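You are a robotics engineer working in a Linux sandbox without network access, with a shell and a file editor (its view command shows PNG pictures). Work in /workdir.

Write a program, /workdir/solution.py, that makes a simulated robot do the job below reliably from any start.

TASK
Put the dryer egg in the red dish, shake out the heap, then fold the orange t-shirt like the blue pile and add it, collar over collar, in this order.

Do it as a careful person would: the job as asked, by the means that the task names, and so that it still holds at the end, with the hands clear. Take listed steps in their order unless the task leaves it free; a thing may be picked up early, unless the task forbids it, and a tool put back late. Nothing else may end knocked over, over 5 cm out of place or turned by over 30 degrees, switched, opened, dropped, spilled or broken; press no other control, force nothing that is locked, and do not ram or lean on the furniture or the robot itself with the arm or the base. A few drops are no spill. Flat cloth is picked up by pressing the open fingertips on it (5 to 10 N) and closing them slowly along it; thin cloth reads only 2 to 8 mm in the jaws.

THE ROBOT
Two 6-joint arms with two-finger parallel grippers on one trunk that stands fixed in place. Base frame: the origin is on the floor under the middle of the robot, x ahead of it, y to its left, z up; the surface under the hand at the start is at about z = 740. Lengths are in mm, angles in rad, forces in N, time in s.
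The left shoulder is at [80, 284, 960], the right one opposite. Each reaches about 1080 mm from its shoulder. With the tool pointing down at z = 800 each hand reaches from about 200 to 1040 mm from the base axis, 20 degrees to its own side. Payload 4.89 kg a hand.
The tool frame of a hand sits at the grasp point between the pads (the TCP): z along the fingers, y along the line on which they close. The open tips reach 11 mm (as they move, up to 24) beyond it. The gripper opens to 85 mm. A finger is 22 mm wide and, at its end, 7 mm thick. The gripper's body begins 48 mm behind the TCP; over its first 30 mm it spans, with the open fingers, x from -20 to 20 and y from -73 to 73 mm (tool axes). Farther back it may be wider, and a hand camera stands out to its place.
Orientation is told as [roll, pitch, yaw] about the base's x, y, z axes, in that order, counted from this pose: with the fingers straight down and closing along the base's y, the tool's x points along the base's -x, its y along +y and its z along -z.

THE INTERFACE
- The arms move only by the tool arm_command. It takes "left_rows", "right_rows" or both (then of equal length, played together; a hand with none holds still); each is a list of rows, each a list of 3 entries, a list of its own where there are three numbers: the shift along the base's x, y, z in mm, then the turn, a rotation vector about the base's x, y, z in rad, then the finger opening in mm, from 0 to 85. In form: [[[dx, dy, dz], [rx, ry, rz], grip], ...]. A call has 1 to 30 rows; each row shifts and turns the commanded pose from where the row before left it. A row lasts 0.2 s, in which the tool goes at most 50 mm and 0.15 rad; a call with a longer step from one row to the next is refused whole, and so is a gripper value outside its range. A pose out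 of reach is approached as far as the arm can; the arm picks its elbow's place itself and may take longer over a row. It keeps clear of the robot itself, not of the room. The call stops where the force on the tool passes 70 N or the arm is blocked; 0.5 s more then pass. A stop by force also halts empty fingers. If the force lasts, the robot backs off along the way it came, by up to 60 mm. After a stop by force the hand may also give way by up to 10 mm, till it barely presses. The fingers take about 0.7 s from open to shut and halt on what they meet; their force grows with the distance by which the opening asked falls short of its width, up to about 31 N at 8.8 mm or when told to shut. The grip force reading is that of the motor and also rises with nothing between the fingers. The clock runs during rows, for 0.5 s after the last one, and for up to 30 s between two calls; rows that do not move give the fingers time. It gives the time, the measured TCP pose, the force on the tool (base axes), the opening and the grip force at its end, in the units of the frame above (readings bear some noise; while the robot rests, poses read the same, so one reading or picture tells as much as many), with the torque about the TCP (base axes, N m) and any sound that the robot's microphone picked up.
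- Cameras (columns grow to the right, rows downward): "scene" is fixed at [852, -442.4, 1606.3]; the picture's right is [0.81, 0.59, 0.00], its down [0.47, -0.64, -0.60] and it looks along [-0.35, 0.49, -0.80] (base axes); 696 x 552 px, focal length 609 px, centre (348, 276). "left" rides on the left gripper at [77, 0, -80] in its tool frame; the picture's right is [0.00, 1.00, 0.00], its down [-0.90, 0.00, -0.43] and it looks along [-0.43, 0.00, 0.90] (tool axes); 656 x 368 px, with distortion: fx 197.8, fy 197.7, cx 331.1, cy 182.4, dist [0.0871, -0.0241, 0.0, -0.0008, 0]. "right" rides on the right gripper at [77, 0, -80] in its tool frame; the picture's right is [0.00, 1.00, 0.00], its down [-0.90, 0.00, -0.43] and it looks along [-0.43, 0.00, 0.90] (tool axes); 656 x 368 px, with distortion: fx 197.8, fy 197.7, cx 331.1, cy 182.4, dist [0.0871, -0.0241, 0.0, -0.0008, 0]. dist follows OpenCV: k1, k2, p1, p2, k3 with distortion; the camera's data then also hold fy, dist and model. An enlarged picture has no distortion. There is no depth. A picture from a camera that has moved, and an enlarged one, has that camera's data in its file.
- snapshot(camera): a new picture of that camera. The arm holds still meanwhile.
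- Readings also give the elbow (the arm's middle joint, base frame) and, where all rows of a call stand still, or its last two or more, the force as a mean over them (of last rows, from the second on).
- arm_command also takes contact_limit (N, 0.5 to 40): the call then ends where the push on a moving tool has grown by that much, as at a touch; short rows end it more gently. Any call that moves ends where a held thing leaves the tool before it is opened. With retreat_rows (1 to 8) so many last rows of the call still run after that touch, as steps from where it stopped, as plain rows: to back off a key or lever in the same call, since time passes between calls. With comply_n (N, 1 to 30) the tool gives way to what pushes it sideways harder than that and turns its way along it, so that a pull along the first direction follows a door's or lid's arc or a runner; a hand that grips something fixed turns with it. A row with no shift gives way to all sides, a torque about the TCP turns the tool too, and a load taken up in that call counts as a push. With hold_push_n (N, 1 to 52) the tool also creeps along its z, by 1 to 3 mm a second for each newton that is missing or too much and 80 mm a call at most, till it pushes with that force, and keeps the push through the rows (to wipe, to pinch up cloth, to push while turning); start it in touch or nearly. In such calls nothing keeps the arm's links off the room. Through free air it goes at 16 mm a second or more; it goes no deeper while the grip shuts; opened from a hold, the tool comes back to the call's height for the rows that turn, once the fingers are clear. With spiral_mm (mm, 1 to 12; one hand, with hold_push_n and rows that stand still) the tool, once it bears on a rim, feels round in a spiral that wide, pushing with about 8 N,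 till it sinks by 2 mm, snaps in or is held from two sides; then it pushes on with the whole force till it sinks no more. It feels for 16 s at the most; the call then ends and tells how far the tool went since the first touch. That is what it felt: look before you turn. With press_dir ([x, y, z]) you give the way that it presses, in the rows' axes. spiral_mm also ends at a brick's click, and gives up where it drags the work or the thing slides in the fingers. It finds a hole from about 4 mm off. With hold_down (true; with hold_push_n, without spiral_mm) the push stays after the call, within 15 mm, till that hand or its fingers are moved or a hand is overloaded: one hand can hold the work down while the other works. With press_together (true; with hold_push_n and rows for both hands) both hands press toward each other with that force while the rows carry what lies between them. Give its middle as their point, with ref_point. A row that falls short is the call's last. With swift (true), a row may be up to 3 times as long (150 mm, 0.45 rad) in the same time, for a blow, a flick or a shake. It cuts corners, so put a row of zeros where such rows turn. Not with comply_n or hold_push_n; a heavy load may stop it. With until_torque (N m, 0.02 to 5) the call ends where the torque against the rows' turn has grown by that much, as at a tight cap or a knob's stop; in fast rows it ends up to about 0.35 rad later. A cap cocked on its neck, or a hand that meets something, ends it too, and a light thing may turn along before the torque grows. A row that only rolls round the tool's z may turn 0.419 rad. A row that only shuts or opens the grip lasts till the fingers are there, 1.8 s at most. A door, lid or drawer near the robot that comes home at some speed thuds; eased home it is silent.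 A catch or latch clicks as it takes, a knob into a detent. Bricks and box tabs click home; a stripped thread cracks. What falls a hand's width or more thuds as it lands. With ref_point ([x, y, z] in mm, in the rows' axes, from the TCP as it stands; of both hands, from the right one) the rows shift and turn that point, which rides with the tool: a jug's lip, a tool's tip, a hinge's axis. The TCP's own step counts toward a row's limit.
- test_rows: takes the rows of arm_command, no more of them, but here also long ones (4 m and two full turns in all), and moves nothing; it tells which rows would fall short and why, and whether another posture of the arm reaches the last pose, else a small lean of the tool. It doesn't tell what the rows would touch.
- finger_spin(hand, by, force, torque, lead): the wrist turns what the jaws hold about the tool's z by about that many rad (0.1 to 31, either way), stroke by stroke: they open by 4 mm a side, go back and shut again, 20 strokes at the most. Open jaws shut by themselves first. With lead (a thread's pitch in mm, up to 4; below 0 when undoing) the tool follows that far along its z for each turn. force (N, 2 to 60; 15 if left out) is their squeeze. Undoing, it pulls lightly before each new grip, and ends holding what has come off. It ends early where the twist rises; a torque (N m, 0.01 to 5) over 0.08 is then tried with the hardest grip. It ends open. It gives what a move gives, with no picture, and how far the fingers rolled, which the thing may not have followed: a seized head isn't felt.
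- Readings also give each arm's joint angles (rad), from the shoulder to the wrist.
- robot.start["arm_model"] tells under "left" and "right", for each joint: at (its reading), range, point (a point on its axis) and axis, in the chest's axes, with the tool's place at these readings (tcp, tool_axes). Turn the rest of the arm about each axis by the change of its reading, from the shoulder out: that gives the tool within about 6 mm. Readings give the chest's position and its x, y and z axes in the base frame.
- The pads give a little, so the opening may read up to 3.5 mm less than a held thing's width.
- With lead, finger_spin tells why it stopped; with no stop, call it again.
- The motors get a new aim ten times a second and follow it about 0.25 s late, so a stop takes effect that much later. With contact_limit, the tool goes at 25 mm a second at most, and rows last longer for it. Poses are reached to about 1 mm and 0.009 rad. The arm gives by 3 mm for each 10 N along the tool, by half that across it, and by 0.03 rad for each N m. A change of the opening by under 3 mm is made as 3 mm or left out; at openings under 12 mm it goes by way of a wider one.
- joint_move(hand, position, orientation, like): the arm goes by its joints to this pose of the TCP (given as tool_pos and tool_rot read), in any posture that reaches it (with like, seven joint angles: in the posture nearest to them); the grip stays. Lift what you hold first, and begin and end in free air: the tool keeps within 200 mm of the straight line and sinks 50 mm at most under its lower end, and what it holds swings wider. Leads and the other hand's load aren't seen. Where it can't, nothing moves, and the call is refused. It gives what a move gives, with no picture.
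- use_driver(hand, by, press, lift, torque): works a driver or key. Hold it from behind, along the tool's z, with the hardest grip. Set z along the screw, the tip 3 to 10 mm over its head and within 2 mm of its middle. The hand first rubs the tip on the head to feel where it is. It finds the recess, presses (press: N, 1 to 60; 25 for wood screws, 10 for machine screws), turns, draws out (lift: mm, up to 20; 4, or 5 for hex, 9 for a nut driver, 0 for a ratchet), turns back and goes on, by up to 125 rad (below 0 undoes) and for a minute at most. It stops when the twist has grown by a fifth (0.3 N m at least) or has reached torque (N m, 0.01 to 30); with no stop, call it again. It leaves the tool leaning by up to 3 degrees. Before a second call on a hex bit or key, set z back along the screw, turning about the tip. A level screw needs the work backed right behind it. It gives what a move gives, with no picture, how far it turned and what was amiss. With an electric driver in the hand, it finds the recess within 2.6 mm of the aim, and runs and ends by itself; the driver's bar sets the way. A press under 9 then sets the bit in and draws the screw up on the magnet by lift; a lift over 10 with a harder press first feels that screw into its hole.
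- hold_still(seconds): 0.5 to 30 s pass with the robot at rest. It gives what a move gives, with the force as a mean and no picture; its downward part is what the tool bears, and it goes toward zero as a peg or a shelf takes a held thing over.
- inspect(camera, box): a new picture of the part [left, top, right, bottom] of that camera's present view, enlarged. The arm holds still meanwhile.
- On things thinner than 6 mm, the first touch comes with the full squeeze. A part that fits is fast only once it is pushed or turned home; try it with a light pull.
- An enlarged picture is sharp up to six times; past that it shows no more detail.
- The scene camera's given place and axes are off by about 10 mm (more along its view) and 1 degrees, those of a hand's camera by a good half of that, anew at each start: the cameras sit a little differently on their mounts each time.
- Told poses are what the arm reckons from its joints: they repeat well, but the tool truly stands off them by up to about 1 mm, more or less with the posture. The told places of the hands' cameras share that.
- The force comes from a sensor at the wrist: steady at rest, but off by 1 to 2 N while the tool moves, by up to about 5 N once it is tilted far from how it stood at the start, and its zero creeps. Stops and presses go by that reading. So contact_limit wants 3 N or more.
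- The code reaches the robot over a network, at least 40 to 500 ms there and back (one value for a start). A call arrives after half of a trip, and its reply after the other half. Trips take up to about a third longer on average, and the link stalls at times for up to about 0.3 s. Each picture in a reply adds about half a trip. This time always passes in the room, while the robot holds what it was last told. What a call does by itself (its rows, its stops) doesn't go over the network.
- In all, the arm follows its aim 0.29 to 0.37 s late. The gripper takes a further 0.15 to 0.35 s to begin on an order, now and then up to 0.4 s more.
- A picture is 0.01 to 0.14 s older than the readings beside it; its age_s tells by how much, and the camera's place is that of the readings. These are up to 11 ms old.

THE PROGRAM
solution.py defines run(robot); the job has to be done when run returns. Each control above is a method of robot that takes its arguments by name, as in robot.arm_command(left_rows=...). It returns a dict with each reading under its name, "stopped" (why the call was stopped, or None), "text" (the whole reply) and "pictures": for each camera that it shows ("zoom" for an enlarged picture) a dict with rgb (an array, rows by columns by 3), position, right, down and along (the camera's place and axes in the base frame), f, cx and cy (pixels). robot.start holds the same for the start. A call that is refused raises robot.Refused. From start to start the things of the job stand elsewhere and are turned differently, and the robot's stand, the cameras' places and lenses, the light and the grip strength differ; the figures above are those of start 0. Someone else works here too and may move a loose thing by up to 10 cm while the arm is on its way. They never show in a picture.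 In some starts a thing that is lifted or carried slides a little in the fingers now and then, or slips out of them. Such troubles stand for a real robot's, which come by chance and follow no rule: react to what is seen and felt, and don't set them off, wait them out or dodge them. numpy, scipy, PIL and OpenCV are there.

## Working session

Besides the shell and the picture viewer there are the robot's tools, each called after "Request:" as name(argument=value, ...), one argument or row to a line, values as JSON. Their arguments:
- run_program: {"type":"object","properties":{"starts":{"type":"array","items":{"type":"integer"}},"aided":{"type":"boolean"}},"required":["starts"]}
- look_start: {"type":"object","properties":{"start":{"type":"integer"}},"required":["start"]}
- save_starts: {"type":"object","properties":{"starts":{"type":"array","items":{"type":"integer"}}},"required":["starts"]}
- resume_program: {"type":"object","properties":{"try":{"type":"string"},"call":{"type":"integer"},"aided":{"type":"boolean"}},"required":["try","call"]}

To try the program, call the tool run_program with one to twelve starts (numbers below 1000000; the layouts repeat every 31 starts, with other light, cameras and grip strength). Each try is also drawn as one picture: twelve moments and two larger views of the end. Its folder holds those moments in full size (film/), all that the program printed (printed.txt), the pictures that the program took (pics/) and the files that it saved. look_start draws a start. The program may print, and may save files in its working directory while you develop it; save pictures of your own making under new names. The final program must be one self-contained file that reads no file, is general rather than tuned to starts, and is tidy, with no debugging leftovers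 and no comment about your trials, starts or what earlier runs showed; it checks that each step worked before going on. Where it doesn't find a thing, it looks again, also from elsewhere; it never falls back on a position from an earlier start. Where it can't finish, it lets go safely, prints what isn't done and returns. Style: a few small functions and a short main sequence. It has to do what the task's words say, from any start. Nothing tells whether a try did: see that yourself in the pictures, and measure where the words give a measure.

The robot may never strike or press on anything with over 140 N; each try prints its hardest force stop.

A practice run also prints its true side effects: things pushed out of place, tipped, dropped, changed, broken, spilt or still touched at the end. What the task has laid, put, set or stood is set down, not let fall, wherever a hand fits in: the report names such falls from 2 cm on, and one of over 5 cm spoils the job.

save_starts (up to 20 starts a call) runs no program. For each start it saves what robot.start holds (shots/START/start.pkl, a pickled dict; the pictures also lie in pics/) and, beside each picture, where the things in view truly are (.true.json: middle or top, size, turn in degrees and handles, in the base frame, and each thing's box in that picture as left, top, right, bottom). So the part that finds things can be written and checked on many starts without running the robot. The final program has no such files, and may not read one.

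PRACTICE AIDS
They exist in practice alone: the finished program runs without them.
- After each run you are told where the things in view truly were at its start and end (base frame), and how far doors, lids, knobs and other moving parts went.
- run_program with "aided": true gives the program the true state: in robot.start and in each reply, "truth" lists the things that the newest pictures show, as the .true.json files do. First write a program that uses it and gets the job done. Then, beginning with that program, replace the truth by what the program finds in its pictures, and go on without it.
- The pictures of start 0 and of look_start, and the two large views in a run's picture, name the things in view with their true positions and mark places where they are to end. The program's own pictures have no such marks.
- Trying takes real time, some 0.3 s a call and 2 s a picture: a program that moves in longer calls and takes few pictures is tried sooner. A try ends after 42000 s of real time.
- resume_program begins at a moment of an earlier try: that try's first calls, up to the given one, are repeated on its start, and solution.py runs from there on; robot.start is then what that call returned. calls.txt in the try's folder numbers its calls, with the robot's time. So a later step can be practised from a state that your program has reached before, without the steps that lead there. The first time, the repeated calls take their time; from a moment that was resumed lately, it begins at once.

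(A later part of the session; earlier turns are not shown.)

```bash
cd /workdir && sed -n 1,150p solution.py
```

```text
"""Puts the dryer egg in its dish, shakes out the heap, folds the t-shirt and adds it to the pile.

Lengths are in mm. Directions on the table are as the robot sees them, and heights count from the table top.
"""
import itertools

import cv2
import numpy as np
from scipy import ndimage
from scipy.optimize import least_squares, minimize
from scipy.spatial.distance import cdist
from scipy.spatial.transform import Rotation
from scipy.special import expit
from scipy.stats import theilslopes

X, Y, Z = np.eye(3)
TABLE_HEIGHT = 740
HANDS = ("left", "right")
SIDE = {"left": 1, "right": -1}
SHOULDER = {hand: np.array([60, 420 * SIDE[hand], 220]) for hand in HANDS}
DRAG = 8  # how far a fold drags the cloth along
LOW_LIFT = (281, 110), (194, 213), (68, 261)  # ways for the hem: depth from the table's edge, and height
HIGH_LIFT = (320, 150), (200, 340), (40, 440), *[(-25, 450)] * 5, (-25, 261)
HIGH_ARC = (0.8, 0.3), (0.6, 0.6), (0, 0.85), (-0.6, 0.6)
LOW_ARC = (0.8, 0.18), (0.4, 0.3), (-0.1, 0.35), (-0.5, 0.3), (-0.8, 0.2)  # rolls a flap over without it hanging
LAG = 8  # how far the lower half falls behind when the folded shirt is drawn to the right
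TILTS = sorted(np.arange(-5, 11) / 10, key=abs)

WOOD, EGG, DISH, PILE, SHIRT, GREY, DARK = range(7)
NAMES = {EGG: "dryer egg", DISH: "red dish", PILE: "blue pile", SHIRT: "orange t-shirt"}
WOOD_TINT = np.array([0.19, 0.31])  # log(R/G) and log(G/B) of the table in neutral light
# The tint of each kind of surface, less that of the table.
TINTS = np.array([(0, 0), (.03, -.75), (.58, -.23), (-.45, -.58), (.26, .21), (-.19, -.31)])


class Trouble(Exception):
    """A step did not work."""


# Geometry

def unit(v):
    return v / np.linalg.norm(v)


def flat(v):
    return v * (1, 1, 0)


def heading(angle):
    return np.array([np.cos(angle), np.sin(angle), 0])


def bearing(v):
    return np.arctan2(v[1], v[0])


def left_of(v):
    return np.cross(Z, v)


def nearest_turn(angle, period, near):
    return (angle - near + period / 2) % period + near - period / 2


# The arms

def pose(tip, yaw=0.0, roll=0.0, lean=0.0, grip=0.0):
    """Place of the shut fingertips, the hand's turn and its opening.

    At yaw 0 the fingers close along y; roll points them toward y, lean toward x.
    """
    return np.array([*tip, yaw, roll, lean, grip], float)


def tool(p):
    """TCP and rotation for a pose."""
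    turn = Rotation.from_euler("ZXY", p[3:6] * (1, 1, -1))
    return p[:3] + turn.apply(24 * Z), turn


def shortening(opening):
    """How far the fingertips stand back at this opening from where they are when shut."""
    return 56.1 - np.sqrt(57.15 ** 2 - (opening / 2 - 5) ** 2)


def arm(hand, p):
    """The reach left over at a pose, outward or inward, and balls (x, y, z, radius) that cover the arm there."""
    tcp, turn = tool(p)
    ahead, across, back = turn.as_matrix().T
    side, shoulder, wrist = SIDE[hand], SHOULDER[hand], tcp + 242 * back
    away = flat(wrist - shoulder)
    radial = heading(bearing(away) + side * np.arcsin(min(1, 134 / np.linalg.norm(away))))
    offset = side * left_of(radial)
    knuckle = wrist - 100 * unit(np.cross(left_of(radial), back))
    r, z = (knuckle - shoulder) @ radial, knuckle[2] - shoulder[2]
    span = np.hypot(r, z)
    rise = np.arctan2(z, r) + np.arccos(np.clip((span ** 2 + 425 ** 2 - 392 ** 2) / (850 * span), -1, 1))
    elbow = shoulder + 425 * (np.cos(rise) * radial + np.sin(rise) * Z)
    limbs = [(shoulder - 138 * offset, elbow - 138 * offset, 58), (elbow, knuckle + 127 * offset, 48),
             (knuckle + 127 * offset, knuckle, 45), (knuckle, wrist, 45), (wrist + 50 * back, tcp + 100 * back, 45),
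             (tcp + 65 * back - 45 * across, tcp + 65 * back + 45 * across, 28),
             (tcp + 85 * back, tcp + 85 * back - 77 * ahead, 25), (tcp + 60 * back, tcp, 20)]
    balls = np.vstack([np.linspace([*a, r], [*b, r], 9) for a, b, r in limbs])
    return min(817 - span, np.linalg.norm(away) - 280), balls


def gap(a, b):
    return (cdist(a[:, :3], b[:, :3]) - a[:, 3:] - b[:, 3]).min()


def easiest(choices):
    """Picks one pose for each hand, the earlier the better, so that the arms reach and keep apart: (strain, step)."""
    rated = [[(p, rank, *arm(hand, p)) for rank, p in enumerate(poses)] for hand, poses in choices.items()]

    def strain(combination):
        total = sum(0.7 * rank + max(0, 20 - spare) for _, rank, spare, _ in combination)
        if len(combination) == 2:
            total += max(0, 35 - gap(*(entry[3] for entry in combination)))
        return total

    best = min(itertools.product(*rated), key=strain)
    return strain(best), {hand: entry[0] for hand, entry in zip(choices, best)}


def tilted(hand, p, level):
    """The pose with the fingers ever more tilted from or to the shoulder; `level` keeps its roll."""
    away = unit(flat(p[:3] - SHOULDER[hand]))
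    roll, lean = away @ left_of(heading(p[3])), away @ heading(p[3])
    if level:
        roll, lean = 0, np.copysign(0.65, lean)
    return [p + pose(11 * abs(np.sin(t * lean)) * Z, 0, t * roll, t * lean) for t in TILTS]


def within_reach(step, level=False):
    return easiest({hand: tilted(hand, p, level) for hand, p in step.items()})[1]


def halfway(hand, a, b, early):
    """The pose between two others, bowed away from the shoulder; `early` gives it the second's height and turn."""
    middle = (a + b) / 2
    if early:
        middle[2:] = b[2:]
    away, *ends = (flat(p[:3] - SHOULDER[hand]) for p in (middle, a, b))
    radius = min(380, np.linalg.norm(ends, axis=1).mean())
    return middle + pose(unit(away) * max(0, radius - np.linalg.norm(away)))


# Pictures
```

```bash
cd /workdir && sed -n 298,503p solution.py
```

```text
    return np.array([*x[:2], 0]), heading(x[2] / 500), x[3], x[4]


class Cell:
    """The robot with what it has learnt of its surroundings."""

    def __init__(self, robot):
        self.robot = robot
        self.state = dict(robot.start)
        self.aim = {hand: pose(0 * Z, grip=min(85, self.state[hand + "_gripper_width"])) for hand in HANDS}
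        self.take_measured_poses(HANDS)
        self.lookouts = itertools.cycle(((500, 315, 416), (450, 520, 416), (600, 230, 380)))
        self.mount = np.zeros(6)
        self.wood = WOOD_TINT
        self.table = self.fold_size = self.pile = self.middle_line = self.left_edge = None
        self.places, self.shirt_length = {}, 0
        self.origin, self.ahead, self.left = 0 * X, X, Y

    def take_measured_poses(self, hands):
        for hand in hands:
            turn = Rotation.from_euler("xyz", self.state[hand + "_tool_rot"])
            yaw, roll, pitch = turn.as_euler("ZXY")
            tip = self.state[hand + "_tool_pos"] - turn.apply(24 * Z) - TABLE_HEIGHT * Z
            self.aim[hand] = pose(tip, nearest_turn(yaw, 2 * np.pi, self.aim[hand][3]), roll, -pitch, self.aim[hand][6])

    def go(self, *steps, pace=49, **options):
        """Runs through steps {hand: pose}. Gives the reason if the robot stopped early, else None."""
        hands = [hand for hand in HANDS if any(hand in step for step in steps)]
        rows = {hand: [] for hand in hands}
        for step in steps:
            count = 1
            for hand, p in step.items():
                change = p - self.aim[hand]
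                twist = np.abs(change[3:6]).sum()
                count = max(count, (np.linalg.norm(change[:3]) + 24 * twist) / pace,
                            twist / (0.44 if options.get("swift") else 0.147))
            for hand in hands:
                goal = step.get(hand, self.aim[hand])
                path = [tool(p) for p in np.linspace(self.aim[hand], goal, int(np.ceil(count)) + 1)]
                rows[hand] += [[(b - a).tolist(), (s * r.inv()).as_rotvec().tolist(), goal[6]]
                               for (a, r), (b, s) in zip(path, path[1:])]
                self.aim[hand] = goal
        for first in range(0, len(rows[hands[0]]), 30):
            self.state.update(self.robot.arm_command(
                **{hand + "_rows": rows[hand][first:first + 30] for hand in hands}, **options))
            reason = self.state["stopped"] or ("out of reach" if "out of reach" in self.state["text"] else None)
            if reason:
                self.take_measured_poses(hands)
                return reason
        return None

    def reach(self, *steps, **options):
        """Like go, but an early stop is trouble."""
        reason = self.go(*steps, **options)
        if reason:
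            raise Trouble(reason)

    def move(self, *steps, **options):
        """Like reach, with the hands tilted as far as the arms need."""
        self.reach(*map(within_reach, steps), **options)

    def travel(self, step):
        """Takes the hands through free air, one after the other if the arms would else come too close."""
        def route(early, turns):
            poses = [dict(self.aim)]
            for hands in turns:
                poses.append({**poses[-1], **{h: halfway(h, self.aim[h], step[h], early) for h in hands if h in step}})
                poses.append({**poses[-1], **{h: step[h] for h in hands if h in step}})
            return poses

        def room(poses):
            return min(40, *(gap(*(arm(hand, a[hand] + t * (b[hand] - a[hand]))[1] for hand in HANDS))
                             for a, b in zip(poses, poses[1:]) for t in np.linspace(0, 1, 8)))

        orders = [HANDS], [["left"], ["right"]], [["right"], ["left"]]
        return self.go(*max((route(early, turns) for early in (False, True) for turns in orders), key=room)[1:])

    def shifted(self, hand, shift=0 * Z, grip=None):
        p = self.aim[hand] + pose(shift)
        p[6] = p[6] if grip is None else grip
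        return p

    def parked(self, hand):
        return pose((330, 580 * SIDE[hand], 300), -0.8 * SIDE[hand], grip=self.aim[hand][6])

    def park(self):
        self.travel({hand: self.parked(hand) for hand in HANDS})

    def yaw_across(self, hand, line):
        """The yaw at which the fingers close along `line` with the camera toward the hand's own side."""
        return nearest_turn(bearing(line) - np.pi / 2, np.pi, bearing(self.ahead) - 0.6 * SIDE[hand])

    def spot(self, depth, height=0):
        """A point on the middle line of the work area, `depth` in from the table's near edge."""
        return self.origin + depth * self.ahead + height * Z

    def abreast(self, depth, height, span):
        """Poses for both hands, `span` apart on either side of that line."""
        return {hand: pose(self.spot(depth, height) + SIDE[hand] * span / 2 * self.left,
                           self.yaw_across(hand, self.ahead)) for hand in HANDS}

    def picture(self, reply):
        picture = next(iter(reply["pictures"].values()))
        return dict(picture, position=picture["position"] - TABLE_HEIGHT * Z)

    def photograph(self, target, distance, yaw=None, lean=0.0):
        """An enlarged picture from the right hand with the target in its middle."""
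        yaw = bearing(target - SHOULDER["right"]) if yaw is None else yaw
        views = []
        for tilt in TILTS:
            ahead, _, back = tool(pose(target, yaw, lean=lean + tilt))[1].as_matrix().T
            views.append(pose(target + (0.985 * distance - 104) * back + (77 - 0.17 * distance) * ahead,
                              yaw, lean=lean + tilt, grip=85))
        step = easiest({"left": [self.parked("left")], "right": views})[1]
        if self.travel(step):
            for hand in HANDS:
                self.go({hand: step[hand]})
        return remounted(self.picture(self.robot.inspect(camera="right", box=[150, 0, 510, 230])), self.mount)

    def find(self, kind, height, distance):
        """The points that a thing covers at this height. Looks again till it is seen whole, from above."""
        for _ in range(4):
            if kind in self.places:
                near = flat(self.places.pop(kind)) + height * Z
                points, rgb = plan_view(self.photograph(near, distance), near, 0.7 * distance, distance / 400)
                seen = largest(ndimage.binary_closing(classify(rgb, self.wood) == kind, iterations=2))
                if seen.sum() > 200:
                    self.places[kind] = points[seen].mean(0)
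                    whole = ndimage.binary_erosion(rgb.any(-1), iterations=4)[seen].all()
                    if whole and np.linalg.norm(self.places[kind] - near) < 0.2 * distance:
                        return points[seen]
                    distance *= 1 if whole else 1.1
                    continue
            survey(self)
        self.places.pop(kind, None)
        raise Trouble(f"the {NAMES[kind]} was not found")

    def press_down(self, step, force=6):
        """Sets the fingertips on the cloth at these poses, with about this force."""
        self.reach({hand: p + pose(25 * Z) for hand, p in step.items()})
        unloaded = {hand: self.state[hand + "_force"][2] for hand in step}
        self.reach({hand: p + pose(10 * Z) for hand, p in step.items()}, step)
        for _ in range(3):
            excess = {hand: self.state[hand + "_force"][2] - unloaded[hand] - force for hand in step}
            if max(map(abs, excess.values())) < 3:
                return
            self.reach({hand: self.shifted(hand, excess[hand] / 4 * Z) for hand in step})

    def pinch(self, grips, opening):
        """Takes cloth at {hand: (point, yaw)} by pressing the open fingertips there and shutting them.

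        A hand that gets too little takes a wider bite. Tells how much more cloth each hand has gathered that way.
        """
        low = within_reach({hand: pose(point, yaw, grip=opening) for hand, (point, yaw) in grips.items()}, level=True)
        self.travel(within_reach({hand: p + pose(130 * Z) for hand, p in low.items()}))
        gathered = dict.fromkeys(grips, 0)
        for bite in opening + np.array([0, 12, 24]):
            self.press_down({hand: p + pose(-shortening(bite) * Z, grip=bite - opening) for hand, p in low.items()})
            self.reach({hand: self.shifted(hand, grip=0) for hand in low})
            low = {hand: p for hand, p in low.items() if not self.holds([hand], 1.8)}
            if not low:
                return gathered
            gathered.update({hand: gathered[hand] + 0.4 * bite for hand in low})
        raise Trouble("the fingers got no cloth")

    def holds(self, hands, thickness=1):
        return all(self.state[hand + "_gripper_width"] > self.aim[hand][6] + thickness for hand in hands)

    def check_hold(self, hands):
        if not self.holds(hands):
            raise Trouble("the fingers lost their hold")

    def let_go(self, hands, opening=45, sweep=0 * Z, brush=0):
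        """Opens the fingers, the hand moving along `sweep` so that the rear one stays put, and draws them back.

        With `brush`, they first stroke on that far, which uncurls the cloth's edge.
        """
        gaps = (*np.linspace(14, opening, 3), opening) if sweep.any() else (opening,)
        self.go(*({hand: self.shifted(hand, width / 2 * sweep, width) for hand in hands} for width in gaps))
        if brush:
            self.go(within_reach({hand: self.shifted(hand, brush * (sweep + Z / 4)) for hand in hands}), pace=12)
        self.go(within_reach({hand: self.shifted(hand, tool(self.aim[hand])[1].apply(25 * Z) + 45 * Z)
                              for hand in hands}))

    def back_off(self):
        """Sets down what the hands hold and lets go."""
        holding = [hand for hand in HANDS if self.holds([hand])]
        if holding:
            self.go({hand: self.shifted(hand, (6 - self.aim[hand][2]) * Z) for hand in holding}, contact_limit=5)
        for hand in HANDS:
            self.let_go([hand], max(56, self.aim[hand][6]))

    def persist(self, step, tries=3):
        """Does a step, beginning it anew when it goes wrong. Tells whether it worked."""
        for _ in range(tries):
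            try:
                step(self)
                return True
            except (Trouble, self.robot.Refused, ValueError, IndexError, cv2.error) as trouble:
                print(f"{step.__name__}: {trouble}")
                self.back_off()
        return False


# Getting to know the table
```

```bash
cd /workdir && sed -n 504,883p solution.py
```

```text
def survey(cell):
    """Looks round with both hands, each time from elsewhere, for the table and the rough places of the things."""
    lookout, views, woods = np.array(next(cell.lookouts)), [], {}
    for lean in (-0.25, 0.3):
        cell.travel(within_reach({hand: pose(lookout * (1, SIDE[hand], 1), lean=lean, grip=85) for hand in HANDS}))
        for hand in HANDS:
            points, rgb = plan_view(cell.picture(cell.robot.snapshot(camera=hand)), 750 * X, 1100, 5)
            if hand not in woods:
                woods[hand] = table_tint(rgb, WOOD_TINT, np.geomspace(0.25, 0.04, 8))
            views.append(surfaces(rgb, woods[hand]))
    cell.wood = woods["right"]
    count = {kind: (np.array(views) == kind).sum(0) for kind in range(DARK)}
    cell.table = centre, ahead, depth, length = fit_table(points, np.sign(count[WOOD] - count[GREY]) - 0.1)
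    inside = (abs((points - centre) @ ahead) < depth - 10) & (abs((points - centre) @ left_of(ahead)) < length - 10)
    for kind in NAMES:
        seen = largest(inside & (count[kind] >= count[WOOD].clip(1)))
        if seen.any():
            cell.places[kind] = points[seen].mean(0)


def calibrate(cell):
    """Finds how the right camera really sits on its mount by seeing the egg from several sides."""
    egg = flat(cell.places[EGG]) + 26 * Z
    toward = bearing(egg - SHOULDER["right"])
    sightings = []
    for turn, distance, lean, aside in ((-1.5, 420, 0, 0), (-1.5, 220, -.4, 0), (0, 420, 0, 130),
                                        (1.5, 220, .3, 0), (1.5, 420, 0, 0), (0, 420, .3, -130)):
        picture = cell.photograph(egg + aside * left_of(heading(toward)), distance, toward + turn, lean)
        rows, columns = np.nonzero(largest(classify(picture["rgb"], cell.wood) == EGG))
        if not len(rows):
            raise Trouble("the egg is out of view")
        rays = np.column_stack([columns - picture["cx"], rows - picture["cy"], 0 * rows + picture["f"]])
        ray = (rays / np.linalg.norm(rays, axis=1, keepdims=True) ** 4).sum(0)
        sightings.append((picture, ray[:2] / ray[2] * picture["f"] + (picture["cx"], picture["cy"])))

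    def misfit(x):
        misses = [2 * (project(remounted(picture, x[:6]), x[6:]) - pixel) for picture, pixel in sightings]
        return np.concatenate([*misses, x[:3] / 4, x[3:6] / 0.007])

    cell.mount += least_squares(misfit, [*np.zeros(6), *egg], x_scale=[1, 1, 1, .002, .002, .002, 1, 1, 1]).x[:6]


def near_edge(cell, near, ahead):
    """A point on the table's near edge and the direction square to it, from a close look."""
    picture = cell.photograph(near + 60 * ahead, 400, bearing(ahead))
    depths, sides = np.arange(-60, 60, 1.5), np.arange(-180, 181, 12)
    points = near + depths[:, None, None] * ahead + sides[None, :, None] * left_of(ahead)
    light = colours(dict(picture, rgb=cv2.GaussianBlur(picture["rgb"], (0, 0), 1)), points)[..., 0].astype(float)
    steps = depths[np.cumsum(light - light.mean(0), 0).argmin(0)] + 0.75
    slope, offset = theilslopes(steps, sides, method="joint")[:2]
    return near + offset * ahead, unit(ahead - slope * left_of(ahead))


def choose_work_area(cell):
    """Sets the size to fold to, and the line along which to spread the shirt: clear of dish and pile, in easy reach."""
    centre, ahead, depth, length = cell.table
    left, middle = left_of(ahead), centre - depth * ahead
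    dish, pile = cell.find(DISH, 24, 350), cell.find(PILE, 34, 400)
    cell.fold_size = folded_outline(pile)[2]

    def stretch(origin):
        return max(np.linalg.norm(flat(origin + inward * ahead + SIDE[hand] * aside * left - SHOULDER[hand]))
                   for hand in HANDS for inward, aside in ((430, 160), (170, -240)))

    least = max(((dish - middle) @ left).max() + 280, ((pile - middle) @ left).max() + 250)
    places = [middle + aside * left for aside in np.linspace(min(least, length - 285), length - 285, 60)]
    cell.origin, cell.ahead = near_edge(cell, min(places, key=stretch), ahead)
    cell.left = left_of(cell.ahead)


# The egg

def set_egg_down(cell, place, yaw):
    """Carries the egg low over to a place and lowers it till it touches. Tells whether it got all the way down."""
    cell.move({"right": cell.shifted("right", (54 - cell.aim["right"][2]) * Z)},
              {"right": pose(place + 54 * Z, yaw, grip=30)})
    if cell.state["right_gripper_width"] < 36:
        raise Trouble("the egg slipped out of the fingers")
    cell.go({"right": cell.shifted("right", -50 * Z)}, pace=3, contact_limit=4)
    return cell.aim["right"][2] < 24


def egg_is_in_dish(cell):
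    dish = rectangle(cell.find(DISH, 24, 300), X)[0]
    return np.linalg.norm(flat(cell.find(EGG, 24, 300).mean(0)) - dish) < 40


def put_egg_in_dish(cell):
    """Takes the egg across its waist and sets it in the dish; puts it back if it meets something on the way down."""
    dish, along, _ = rectangle(cell.find(DISH, 24, 350), X)
    shell = cell.find(EGG, 23, 240)
    egg = flat(shell.mean(0))
    lengthwise = np.linalg.svd(shell - shell.mean(0), full_matrices=False)[2][0]
    if np.linalg.norm(dish - egg) < 125:
        lengthwise = dish - egg
    yaw = nearest_turn(bearing(lengthwise), np.pi, bearing(egg - SHOULDER["right"]) - 0.2)
    cell.move(*({"right": pose(egg + height * Z, yaw, grip=85)} for height in (90, 50)))
    cell.move({"right": pose(egg + 6 * Z, yaw, grip=85)}, pace=5, contact_limit=6)
    cell.go({"right": cell.shifted("right", grip=30)})
    if cell.state["right_gripper_width"] < 36:
        raise Trouble("the fingers missed the egg")
    if not set_egg_down(cell, dish, nearest_turn(bearing(along) + np.pi / 4, np.pi / 2, yaw)):
        set_egg_down(cell, egg, yaw)
    cell.places[EGG] = cell.aim["right"][:3]
    cell.let_go(["right"], 56)
    if not egg_is_in_dish(cell):
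        raise Trouble("the egg is not in the dish")


# Spreading the shirt

def draw_out(cell, distance=165):
    """Pulls the loose end on the heap's right away from it, which bares the other end too."""
    cloth = cell.find(SHIRT, 3, 450)
    end = cloth[(cloth @ longest(cloth, cell.left)).argmin()]
    outward = unit(flat(end - cloth.mean(0)))
    start = loose_end(cloth, outward, 18, cell.ahead)
    pull = unit(0.5 * unit(flat(SHOULDER["right"] - start)) - cell.left)
    hand = "left" if (start + distance / 2 * pull)[1] > 0 else "right"
    yaw = cell.yaw_across(hand, left_of(outward))
    cell.park()
    cell.pinch({hand: (start, yaw)}, 40)
    cell.move(*({hand: pose(start + along * pull + height * Z, yaw)}
                for along, height in ((20, 20), (distance - 20, 20), (distance, 3))), pace=35)
    cell.check_hold([hand])
    cell.let_go([hand])
    cell.places[SHIRT] = cloth.mean(0) + distance / 2 * pull


def shake_out(cell, cloth, stroke=45):
    """Lifts the shirt by the cuffs, pulls it taut, shakes it and lays it down with the hem away from the robot."""
    line = longest(cloth, cell.left)
    ends = {hand: loose_end(cloth, SIDE[hand] * line, 30, cell.ahead) for hand in HANDS}
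    yaws = {hand: cell.yaw_across(hand, left_of(line)) for hand in HANDS}
    cell.pinch({hand: (ends[hand], yaws[hand]) for hand in HANDS}, 40)
    cell.move({hand: pose(ends[hand] + 140 * Z, yaws[hand]) for hand in HANDS}, cell.abreast(230, 355, 360))
    cell.go(cell.abreast(230, 355, 580), pace=10, contact_limit=3)
    cell.check_hold(HANDS)
    span = np.linalg.norm(cell.aim["left"][:3] - cell.aim["right"][:3])
    cell.move(*(cell.abreast(230, 400 + swing, span - 24) for swing in (stroke, stroke, -stroke, -stroke) * 3),
              pace=140, swift=True)
    cell.move(*(cell.abreast(depth, height, span - slack) for depth, height, slack in
                ((343, 295, 0), (303, 245, 0), (103, 65, 6), (63, 25, 12), (33, 2, 20))))
    cell.check_hold(HANDS)
    cell.let_go(HANDS)
    cell.places[SHIRT] = cell.spot(160)


def pull_flat(cell, lift):
    """Lifts the hem till the top of the shirt drops open over the table's edge, then draws all of it onto the table."""
    ends = corners(cell.find(SHIRT, 4, 600), cell.ahead)
    across = unit(ends[0] - ends[1])
    axis, span = -left_of(across), np.linalg.norm(ends[0] - ends[1]) - 30
    cell.pinch({hand: (end - 4 * axis - 15 * SIDE[hand] * across, cell.yaw_across(hand, axis))
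                for hand, end in zip(HANDS, ends)}, 44)
    path = *lift, *[(-1, 261)] * 6, (116, 266), (241, 234), (362, 100), (407, 25), (432, 4)
    cell.move(*(cell.abreast(depth, height, span) for depth, height in path))
    cell.check_hold(HANDS)
    cell.let_go(HANDS)
    cell.places[SHIRT] = cell.spot(230)


def open_outline(cell):
    """The points, the hem's middle and the axis of the spread shirt, once its outline shows that it lies open."""
    cloth = cell.find(SHIRT, 4, 600)
    hem, axis = guide_line(cloth, cell.ahead, 200)
    across, (length, width) = (cloth - hem) @ left_of(axis), cell.fold_size
    if (np.ptp(cloth @ axis) < 1.8 * length or min(across.max(), -across.min()) < 0.9 * width
            or np.linalg.norm(np.subtract(*corners(cloth, axis))) < 1.55 * width):
        raise Trouble("the shirt does not lie flat")
    return cloth, hem, axis


def smooth_shoulders(cell, sleeve=100, opening=76):
    """Strokes both shoulders outward till they lie square to the body, which draws the pleats out of the neck.

    Each hand strokes with its inner finger; wide open, the fingers give and do not chatter on the table.
    """
    cloth, hem, axis = open_outline(cell)
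    outward = {hand: SIDE[hand] * left_of(axis) for hand in HANDS}
    aside = {hand: ((cloth - hem) @ outward[hand]).max() - sleeve for hand in HANDS}
    points = {hand: edge(cloth, hem + aside[hand] * outward[hand], -axis, 6) + 16 * axis for hand in HANDS}
    middle = hem - max((hem - point) @ axis for point in points.values()) * axis
    low = within_reach({hand: pose(points[hand] + (opening / 2 + 3) * outward[hand] + (3 - shortening(opening)) * Z,
                                   cell.yaw_across(hand, outward[hand]), grip=opening) for hand in HANDS}, level=True)
    cell.travel(within_reach({hand: p + pose(130 * Z) for hand, p in low.items()}))
    cell.press_down(low, 5)
    cell.reach({hand: cell.shifted(hand, flat(middle + (max(aside.values()) + 6) * outward[hand] - points[hand]))
                for hand in HANDS}, pace=6)
    cell.move({hand: cell.shifted(hand, 70 * Z) for hand in HANDS})


def spread(cell):
    """Shakes the heap out, lays the shirt flat and smooths it. A half-open shirt is hung by its hem instead."""
    cloth = cell.find(SHIRT, 3, 500)
    if np.ptp(cloth @ cell.ahead) > 280 and np.ptp(cloth @ cell.left) > 440:
        pull_flat(cell, HIGH_LIFT)
    else:
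        shake_out(cell, cloth)
        pull_flat(cell, LOW_LIFT)
    smooth_shoulders(cell)
    cloth, hem, axis = open_outline(cell)
    collar_tips = corners(cloth, -axis, 0.17)
    if np.linalg.norm(np.subtract(*collar_tips)) < 0.45 * cell.fold_size[1]:
        raise Trouble("the collar is pleated or tucked under")
    cell.middle_line = hem, unit(hem - np.mean(collar_tips, 0))


# Folding

def fold(cell, edges, crease, outward, arc, opening, inset, tilt, drop, slide=0, brush=0, drift=lambda: 0 * Z):
    """Takes the cloth's edge at {hand: point} and lays it over the crease line.

    The cloth is first drawn outward by `slide`. `arc` is the hands' way, out from the crease and up, in lengths of
    the flap; at its third point `drift` tells how far to shift the rest. The hands end tilted by `tilt`, `drop` high.
    """
    yaws = {hand: cell.yaw_across(hand, outward) for hand in edges}
    gathered = cell.pinch({hand: (point - inset * outward, yaws[hand]) for hand, point in edges.items()}, opening)
    taken = {hand: cell.shifted(hand, 6 * Z) for hand in edges}
    if slide:
        cell.move({hand: p + pose(slide * outward + 6 * Z) for hand, p in taken.items()}, pace=30)
    steps = [{} for _ in range(len(arc) + 1)]
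    for hand, point in edges.items():
        flap = max(10, (point - crease) @ outward - inset - DRAG - gathered[hand])
        hinge = flat(point) - (inset + flap - slide) * outward
        roll = tilt * left_of(heading(yaws[hand])) @ outward
        for step, (out, up) in zip(steps, [*(flap * np.array(arc)), (opening / 2 - DRAG - flap, drop)]):
            step[hand] = pose(hinge + out * outward + up * Z, yaws[hand], roll * np.clip(0.2 - out / flap, 0, 1))
    if cell.go(*map(within_reach, steps[:3]), pace=35) or not cell.holds(edges):
        cell.move(taken, pace=35)
        raise Trouble("the edge could not be lifted")
    shift = pose(drift())
    steps = [{hand: p + shift for hand, p in step.items()} for step in steps[3:]]
    if cell.go(*map(within_reach, steps), pace=35):
        cell.move(steps[-1], pace=35)
    cell.let_go(edges, 40, -outward, brush)


def fold_side(cell, side, crease, axis):
    """Folds in what lies beyond the crease on the left (1) or the right (-1), by the hem's corner and the sleeve."""
    outward = side * left_of(axis)

    def strain(edges):
        return easiest({hand: tilted(hand, pose(point, cell.yaw_across(hand, outward)), True)
                        for hand, point in edges.items()})[0]

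    for _ in range(3):
        cloth = cell.find(SHIRT, 4, 600)
        cuff = outermost(cloth[(crease - cloth) @ axis > 200], outward)
        points = edge(cloth, crease - 18 * axis, outward), edge(cloth, cuff + 24 * axis, outward, 5)
        points = [point for point in points if (point - crease) @ outward > 25]
        if not points:
            return
        edges = min((dict(zip(hands, points)) for hands in (HANDS, HANDS[::-1])), key=strain)
        fold(cell, edges, crease, outward, HIGH_ARC, opening=42, inset=4, tilt=0.5, drop=11 if side == 1 else 15)
    raise Trouble("the side does not stay folded in")


def fold_left_side(cell):
    """Creases the shirt half the pile's width from its middle line."""
    hem, axis = cell.middle_line
    fold_side(cell, 1, hem + (cell.fold_size[1] / 2 + DRAG - 2) * left_of(axis), axis)


def fold_right_side(cell):
    """Creases the shirt the pile's width from its left edge, less what the bends add."""
    cell.left_edge = cell.left_edge or guide_line(cell.find(SHIRT, 4, 600), cell.ahead, 360, [1])
    hem, axis = cell.left_edge
    fold_side(cell, -1, hem - (cell.fold_size[1] - 20) * left_of(axis), axis)


def hem_drift(cell, expected, axis):
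    """How far the hem's right corner lies from where it is expected, seen from the right hand as it stands."""
    picture = remounted(cell.picture(cell.robot.snapshot(camera="right")), cell.mount)
    points, rgb = plan_view(picture, expected + 8 * Z, 160, 1.5)
    end = largest((classify(rgb, cell.wood) == SHIRT) & ((points - expected) @ axis > -70))
    shift = corners(points[end], axis)[1] - expected if end.any() else 0 * Z
    return shift if np.linalg.norm(shift) < 50 else 0 * Z


def fold_in_half(cell):
    """Lays the collar end over the hem end, to the pile's length; first draws the shirt taut and within reach."""
    cloth = cell.find(SHIRT, 6, 600)
    hem, axis = guide_line(cloth, cell.ahead, 0.8 * np.ptp(cloth @ cell.ahead))
    length, left = np.percentile((hem - cloth) @ axis, 99.9), left_of(axis)
    cell.shirt_length = max(cell.shirt_length, length)
    if length < 1.2 * cell.fold_size[0]:
        raise Trouble("the shirt is too short to be folded over")
    chest = hem - (length - 80) * axis
    shoulders = {hand: edge(cloth, edge(cloth, chest, SIDE[hand] * left, 25) - 14 * SIDE[hand] * left, -axis, 6)
                 for hand in HANDS}
    stretch = max(np.linalg.norm(flat(hem + SIDE[hand] * 80 * left - SHOULDER[hand])) for hand in HANDS)
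    nearer, slack = np.clip(stretch - 800, 0, 150), cell.shirt_length - length
    crease = hem - (length - cell.fold_size[0] - 22) * axis
    corner = corners(cloth, axis)[1] - (nearer + DRAG) * axis
    cell.places[SHIRT] = crease + (cell.fold_size[0] / 2 - nearer - slack) * axis
    fold(cell, shoulders, crease, -axis, LOW_ARC, opening=48, inset=10, tilt=0.6, drop=16, slide=nearer + slack,
         brush=35, drift=lambda: hem_drift(cell, corner, axis) + LAG * left)
    if np.abs(rectangle(cell.find(SHIRT, 18, 400), axis)[2] - cell.fold_size).max() > 35:
        raise Trouble("the shirt is not folded to the pile's size")


# The pile

def scoop(cell, point, inward, bite, angles):
    """Takes all layers of an edge in the right hand: one finger rests on the cloth, the other slides in under it."""
    _, across, back = tool(pose(point, *angles))[1].as_matrix().T
    across *= np.sign(across @ inward)
    resting = point + bite * inward + 11 * abs(np.sin(angles[2])) * Z
    first, *shutting = (pose(resting + span * (across / 2 - flat(across)) - shortening(span) * back, *angles, grip=span)
                        for span in (*np.linspace(70, 12, 13), 6))
    shutting[-1][6] = 0
    cell.travel(within_reach({"right": first + pose(130 * Z)}))
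    cell.reach(*({"right": first + pose(height * Z)} for height in (40, 10, 0, 0)))
    cell.reach(*({"right": p} for p in shutting + 2 * shutting[-1:]))
    cell.check_hold(["right"])


def draw_onto(cell, centre, axis, at=98, bite=40, slant=0.45, swerve=0.15, skew=0.06):
    """Takes the folded shirt by its right side, `at` from the fold, and draws it sideways onto the pile.

    The shirt trails like a cart and a little askew. To bring it in square, the hand swings out past the pile's
    middle line and turns `skew` further. It rises before the pile, so that the shirt does not push the top one along.
    """
    cloth, (length, width) = cell.find(SHIRT, 18, 400), cell.fold_size
    middle, back = guide_line(cloth, -cell.ahead, 160)
    trail, laid = left_of(-back), left_of(axis)
    side = edge(cloth, middle - at * back, -trail)
    yaw = cell.yaw_across("right", trail)
    turn = nearest_turn(bearing(laid) - bearing(trail), 2 * np.pi, 0)
    if abs(turn) > 1 or (side - centre) @ laid < width / 2 + 20:
        raise Trouble("the shirt cannot be drawn onto the pile from where it lies")
    goal = centre + (at + 5 - length / 2) * axis + ((side - middle) @ trail + bite - 15) * laid
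    # For a far pile the hand leans from the outset, so that it does not twist the cloth on the way.
    lean = min(0.55, within_reach({"right": pose(goal + 54 * Z, yaw + turn, slant)})["right"][5])
    slant, turn = slant - 0.4 * lean, turn - skew * (1 - 2 * lean)
    scoop(cell, side, trail, bite, (yaw, slant, lean))
    start, run_up = flat(cell.aim["right"][:3]), width - bite + 57
    approach = laid + (0.05 - swerve * (start - goal) @ axis / max(100, (start - goal) @ laid - run_up)) * axis
    away = unit(goal + run_up * approach - start)
    path = [(start + 20 * away, 30, 0), (start + 60 * away, 75, turn / 3)]
    path += [(goal + out * approach, height, turn)
             for out, height in ((run_up, 118), (run_up - 75, 128), (45, 118), (12, 85), (0, 54))]
    cell.move(*({"right": pose(place + height * Z, yaw + turned, slant, lean)} for place, height, turned in path),
              pace=30)
    cell.check_hold(["right"])
    cell.let_go(["right"], 36, -laid)


def add_to_pile(cell):
    """Finds how the pile lies now and lays the shirt on it the same way round."""
    centre, axis, size = folded_outline(cell.find(PILE, 34, 400))
    if np.abs(size - cell.fold_size).max() > 20:
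        raise Trouble("the pile is partly covered")
    draw_onto(cell, centre, axis)
    cell.pile, cell.places[SHIRT] = (centre, axis), centre


def check_pile(cell):
    """Checks that the shirt's edges lie over those of the pile."""
    centre, axis = cell.pile
    offsets = (cell.find(SHIRT, 52, 400) - centre) @ np.array([axis, left_of(axis)]).T
    misfit = np.abs(np.abs(np.percentile(offsets, (0.2, 99.8), axis=0)) - cell.fold_size / 2).max()
    if misfit > 25:
        raise Trouble(f"an edge of the shirt is {misfit:.0f} mm off the pile's")


JOB = (("put the dryer egg in the red dish", (survey, put_egg_in_dish)),
       ("shake out the heap", (calibrate, choose_work_area, draw_out, spread)),
       ("fold the t-shirt", (fold_left_side, fold_right_side, fold_in_half)),
       ("add it to the pile", (add_to_pile, check_pile)))


def run(robot):
    cell = Cell(robot)
    for done, (_, steps) in enumerate(JOB):
        if not all(map(cell.persist, steps)):
            print("Not done:", "; ".join(name for name, _ in JOB[done:]))
            break
    cell.park()
```

```bash
cd /workdir && for d in runs/*_start*; do n=${d##*start}; n=${n%%[^0-9]*}; if [ $((n % 31)) -eq 1 ]; then echo $d $(wc -l < $d/calls.txt); fi; done; ls tmp/*.py | tr '\n' ' '; ls *.py
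```

```text
runs/012_start1 26
runs/015_start32 61
runs/016_start94 55
runs/018_start125 141
runs/020_start187 132
runs/020_start218 160
runs/025_start187 129
runs/026_start187 140
runs/027_start187 129
runs/028_start187 140
runs/030_start373 134
runs/042_start435 134
runs/048_start466 141
runs/061_start497 141
runs/064_start528 140
tmp/ana.py tmp/bluestick.py tmp/cal.py tmp/casts.py tmp/castview.py tmp/col.py tmp/core_015.py tmp/core_016.py tmp/core_019.py tmp/core_020.py tmp/drag.py tmp/drift.py tmp/driver_draw.py tmp/driver_flat.py tmp/driver_full.py tmp/driver_side.py tmp/flats.py tmp/g.py tmp/heaps.py tmp/hv.py tmp/keep.py tmp/lay.py tmp/lefts.py tmp/masks.py tmp/maskview.py tmp/neck.py tmp/old_core.py tmp/probe.py tmp/pw.py tmp/replay477.py tmp/seq.py tmp/sides.py tmp/slide.py tmp/sol_016.py tmp/sol_030.py tmp/sol_038.py tmp/sol_042.py tmp/sol_048.py tmp/sol_053.py tmp/sol_061.py tmp/sol_062.py tmp/stats.py tmp/sv.py tmp/tips.py tmp/tops.py tmp/tops2.py tmp/turns.py tmp/woods.py core.py
dev.py
exp.py
judge.py
lib.py
mock.py
mont.py
mont2.py
relief.py
shots.py
solution.py
strips.py
```

```bash
cd /workdir && python judge.py '026_start187,028_start187,042_start435,048_start466,061_start497,064_start528' 400 4 b; for r in 026_start187 028_start187 042_start435 048_start466 061_start497 064_start528; do ls runs/$r | tr '\n' ' '; echo; done; cat mock.py | head -80
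```

```text
calls.txt film.png log.txt pile.pkl printed.txt relief_bundle.pkl relief_end.pkl solution.py top_01_end_4.pkl top_02_end_3.pkl top_03_end_4.pkl 
calls.txt film.png log.txt pile.pkl printed.txt relief_bundle.pkl relief_end.pkl solution.py top_01_end_4.pkl top_02_end_3.pkl top_03_end_4.pkl 
calls.txt film film.png pics printed.txt solution.py 
calls.txt film film.png pics printed.txt solution.py 
calls.txt film film.png pics printed.txt solution.py 
calls.txt film film.png pics printed.txt solution.py 
"""Kinematic stand-in with painted shapes: checks the code, row limits, reach and arm gaps."""
import numpy as np, pickle, json, os, sys, runpy, copy, cv2, inspect
sys.path.insert(0,'/workdir')
import core
from core import X,Y,Z,heading,left_of
from scipy.spatial.transform import Rotation as Rot
from scipy.spatial.distance import cdist
LAY=pickle.load(open('/workdir/tmp/layouts.pkl','rb')); LAY[18]['dish']=[340,-390]
class Mock:
    class Refused(Exception): pass
    def __init__(s,start):
        s.start=pickle.load(open(f'/workdir/shots/{start}/start.pkl','rb'))
        s.s=copy.deepcopy(s.start); s.n=0; s.t=0; s.bad=[]
    def reply(s,**k):
        r={a:b for a,b in s.s.items() if a not in('pictures','arm_model')}; r.update(text='',stopped=None,pictures={},clock=round(s.t,1)); r.update(k); return r
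    def arm(s,h):
        R=Rot.from_euler('xyz',s.s[h+'_tool_rot']); e=R.as_euler('ZXY')
        p=core.pose(np.array(s.s[h+'_tool_pos'])-R.apply([0,0,24.])-[0,0,740],e[0],e[1],-e[2]); sp,b=core.arm(h,p)
        link=core.unit(b[35,:3]-b[27,:3]); fwd=R.apply([1,0,0.]); q6=np.arctan2(np.cross(link,fwd)@R.apply([0,0,-1.]),link@fwd)
        return sp,b,q6,p
    def arm_command(s,swift=False,contact_limit=None,**kw):
        s.n+=1; k=3 if swift else 1
        rows={h:kw[h+'_rows'] for h in('left','right') if h+'_rows' in kw}
        N=len(next(iter(rows.values()))); assert 1<=N<=30
        stopped=None
        if contact_limit==3 or contact_limit==4: N=min(N,5 if contact_limit==3 else 15); stopped='the force on the tool changed by as much as was asked'
        worst={h:999 for h in rows}; near=999; q=0
        for i in range(N):
            for h in rows:
                d,w,g=rows[h][i]; assert np.linalg.norm(d)<=50*k and np.linalg.norm(w)<=0.15*k and 0<=g<=85,(d,w,g)
                s.s[h+'_tool_pos']=(np.array(s.s[h+'_tool_pos'])+d).tolist(); s.s[h+'_tool_rot']=(Rot.from_rotvec(w)*Rot.from_euler('xyz',s.s[h+'_tool_rot'])).as_euler('xyz').tolist(); s.s[h+'_gripper_width']=45 if g==30 else max(g,3.5)
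            a={h:s.arm(h) for h in('left','right')}
            for h in rows: worst[h]=min(worst[h],a[h][0]); q=max(q,abs(a[h][2])); s.s[h+'_force']=[0,0,6*(a[h][3][2]<12)]
            A,B=a['left'][1],a['right'][1]; near=min(near,(cdist(A[:,:3],B[:,:3])-A[:,3:]-B[:,3]).min())
        lean=max(abs(a[h][3][5]) if a[h][3][2]<14 else 0 for h in rows)
        if min(worst.values())<3 or near<10 or q>2.95 or lean>0.56:
            who='<'.join(f'{x.function}' for x in inspect.stack(0)[1:8] if x.function not in('go','g','move','dry','<module>','reach','run'))
            s.bad.append(f"   call {s.n} {who}: spare {[round(v) for v in worst.values()]} gap {near:.0f} q6 {q:.2f} lean {lean:.2f} ends {[np.round(s.s[h+'_tool_pos']).astype(int).tolist() for h in rows]}")
        s.t+=N*0.2+0.8
        return s.reply(stopped=stopped)
    def snapshot(s,camera): return s.reply(pictures={camera:s.start['pictures'][camera]})
    def inspect(s,camera,box): return s.reply(pictures={'zoom':s.start['pictures'][camera]})
    def hold_still(s,seconds): return s.reply()
def poly(P,o,axis):
    m=np.zeros((500,500),np.uint8); cv2.fillPoly(m,[(np.array(P)/2+250).astype(np.int32)],1)
    v,u=np.nonzero(m); return np.asarray(o,float)+((u-250)*2)[:,None]*left_of(axis)-((v-250)*2)[:,None]*axis
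def shape(kind,hem,axis=X):
    P={'a':[(158,0),(158,215),(235,250),(235,270)],'b':[(158,0),(158,245),(195,245),(240,315),(140,390),(55,420),(0,410)],
       'strip':[(92,0),(92,400),(55,430),(0,420)],'bundle':[(95,200),(95,-10),(55,-30),(0,-20)]}
    l=P['strip' if kind=='c' else kind]; r=P['b' if kind=='c' else kind]
    return poly(l+[(-u,v) for u,v in r[::-1]],hem,axis)
def dry(start,name=None,quiet=False):
    name=name or start; k=start%31; L=LAY[k]
    os.makedirs(f'/workdir/tmp/dry_start{name}',exist_ok=True); os.chdir(f'/workdir/tmp/dry_start{name}'); open('log.txt','w')
    pt=lambda p:np.array([*p[:2],0.]); ah=heading(np.pi/4 if k==1 else 0); e=left_of(ah)
    heap,dish,pile,egg=pt(L['heap']),pt(L['dish']),pt(L['pile'][0]),pt(L['egg']); pax=heading(np.radians(L['pile'][1]+90))
    ed=np.array([603,-103,0.]) if k==1 else np.array([round((dish[0]-88)/50)*50,0,0.])
    ce=np.array([871,123,0.]) if k==1 else np.array([ed[0]+350,pile[1]+355,0])
    sh=next(t for c in('scene','left','right') for t in json.load(open(f'/workdir/shots/{k}/pics/000_{c}.true.json'))['things'] if 'own_corners' in t)
    B,A=[pt(p) for p in sh['own_corners'][2:]]; u=core.unit(A-B); st=dict(n=0)
    def survey(c):
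        c.travel(core.within_reach({h:core.pose((500,315*core.SIDE[h],416),lean=0.3,grip=85) for h in core.HANDS}))
        c.table=(ce,ah,350,600); c.places={core.EGG:egg,core.DISH:dish,core.PILE:pile,core.SHIRT:heap}
    core.survey=survey
    def near_edge(c,near,ahead): c.photograph(near+60*ahead,400,core.bearing(ahead)); return near,ahead
    core.near_edge=near_edge
    box=lambda a,b:[(a,b),(-a,b),(-a,-b),(a,-b)]
    def find(c,kind,height,distance):
        near=core.flat(c.places[kind]); c.photograph(near+height*Z,distance)
        who=inspect.stack(0)[1]; f=who.function
        if kind==core.DISH: return poly(box(50,50),dish,heading(core.bearing(ah)+0.2))
        if kind==core.EGG: return poly(box(23,29),near,heading(-0.3))
        if kind==core.PILE: return poly([(90,110),(-90,110),(-90,-95),(-55,-110),(0,-98),(55,-110),(90,-95)],pile,pax)
        if f=='draw_out': return poly([(-18,20),(-18,-20),(100,-90),(215,-10),(215,50),(100,90)],B,-left_of(u))
        if f=='spread': return poly([(-18,20),(-18,-20),(200,-40),(315,-5),(315,60),(200,120)],B-160*e-36*ah,-left_of(core.unit(u+2*e)))
        if f=='pull_flat': return shape('a',c.spot(295),ah)
        if f=='fold_left_side': return shape('b',c.spot(437),ah)
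        if f=='fold_right_side': return shape('c',c.spot(437),ah)
        if f=='fold_side': l=who.frame.f_locals; return shape(('b','c','strip')[(l['side']==-1)+l['_']],c.spot(437),ah)
        if f=='fold_in_half' and height==6: return shape('strip',c.spot(450),ah)Traceback (most recent call last):
  File "/workdir/judge.py", line 18, in <module>
    k=max(i for i,p in enumerate(P) if len(seen(p,PILE,34))>30000); B=seen(P[k],PILE,34); c,axis,size=folded_outline(B); left=left_of(axis)
ValueError: max() iterable argument is empty
```

View /workdir/tmp/v.png

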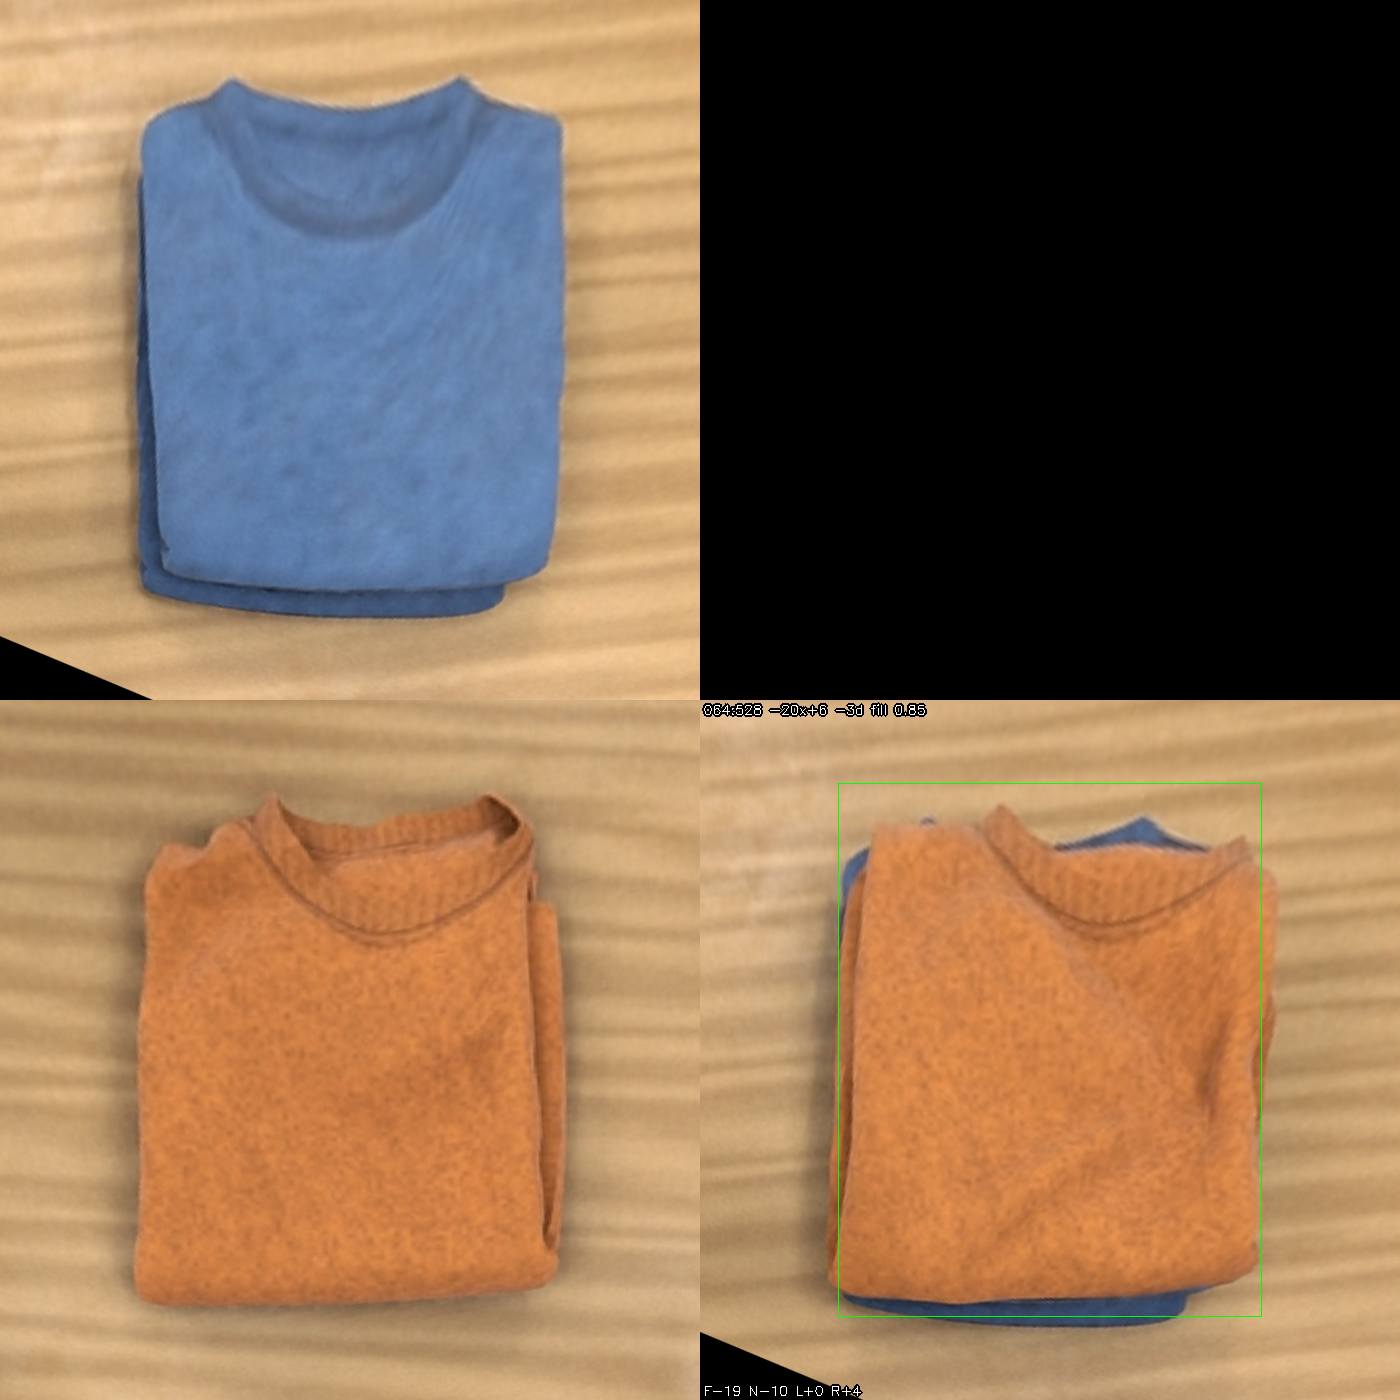

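```bash
cd /workdir && python judge.py '042_start435,048_start466,061_start497,064_start528' 400 4 b; df -h /workdir | tail -1
```

```text
042_start435 pile 227x182 -15x+16 -7d fill 0.85 F-15 N-11 L+7 R+13 stick [10, 8, 1, 4] 
048_start466 pile 220x174 -16x+14 -8d fill 0.87 F-14 N-6 L+3 R+14 stick [15, 5, 2, 1] 
061_start497 pile 220x176 -14x+11 -6d fill 0.84 F-6 N-11 L+0 R+9 stick [19, 4, 3, 3] 
064_start528 pile 228x182 -20x+6 -3d fill 0.85 F-19 N-10 L+0 R+4 stick [14, 5, 1, 2] 
/dev/vda        252G  5.5G   76G   7% /
```

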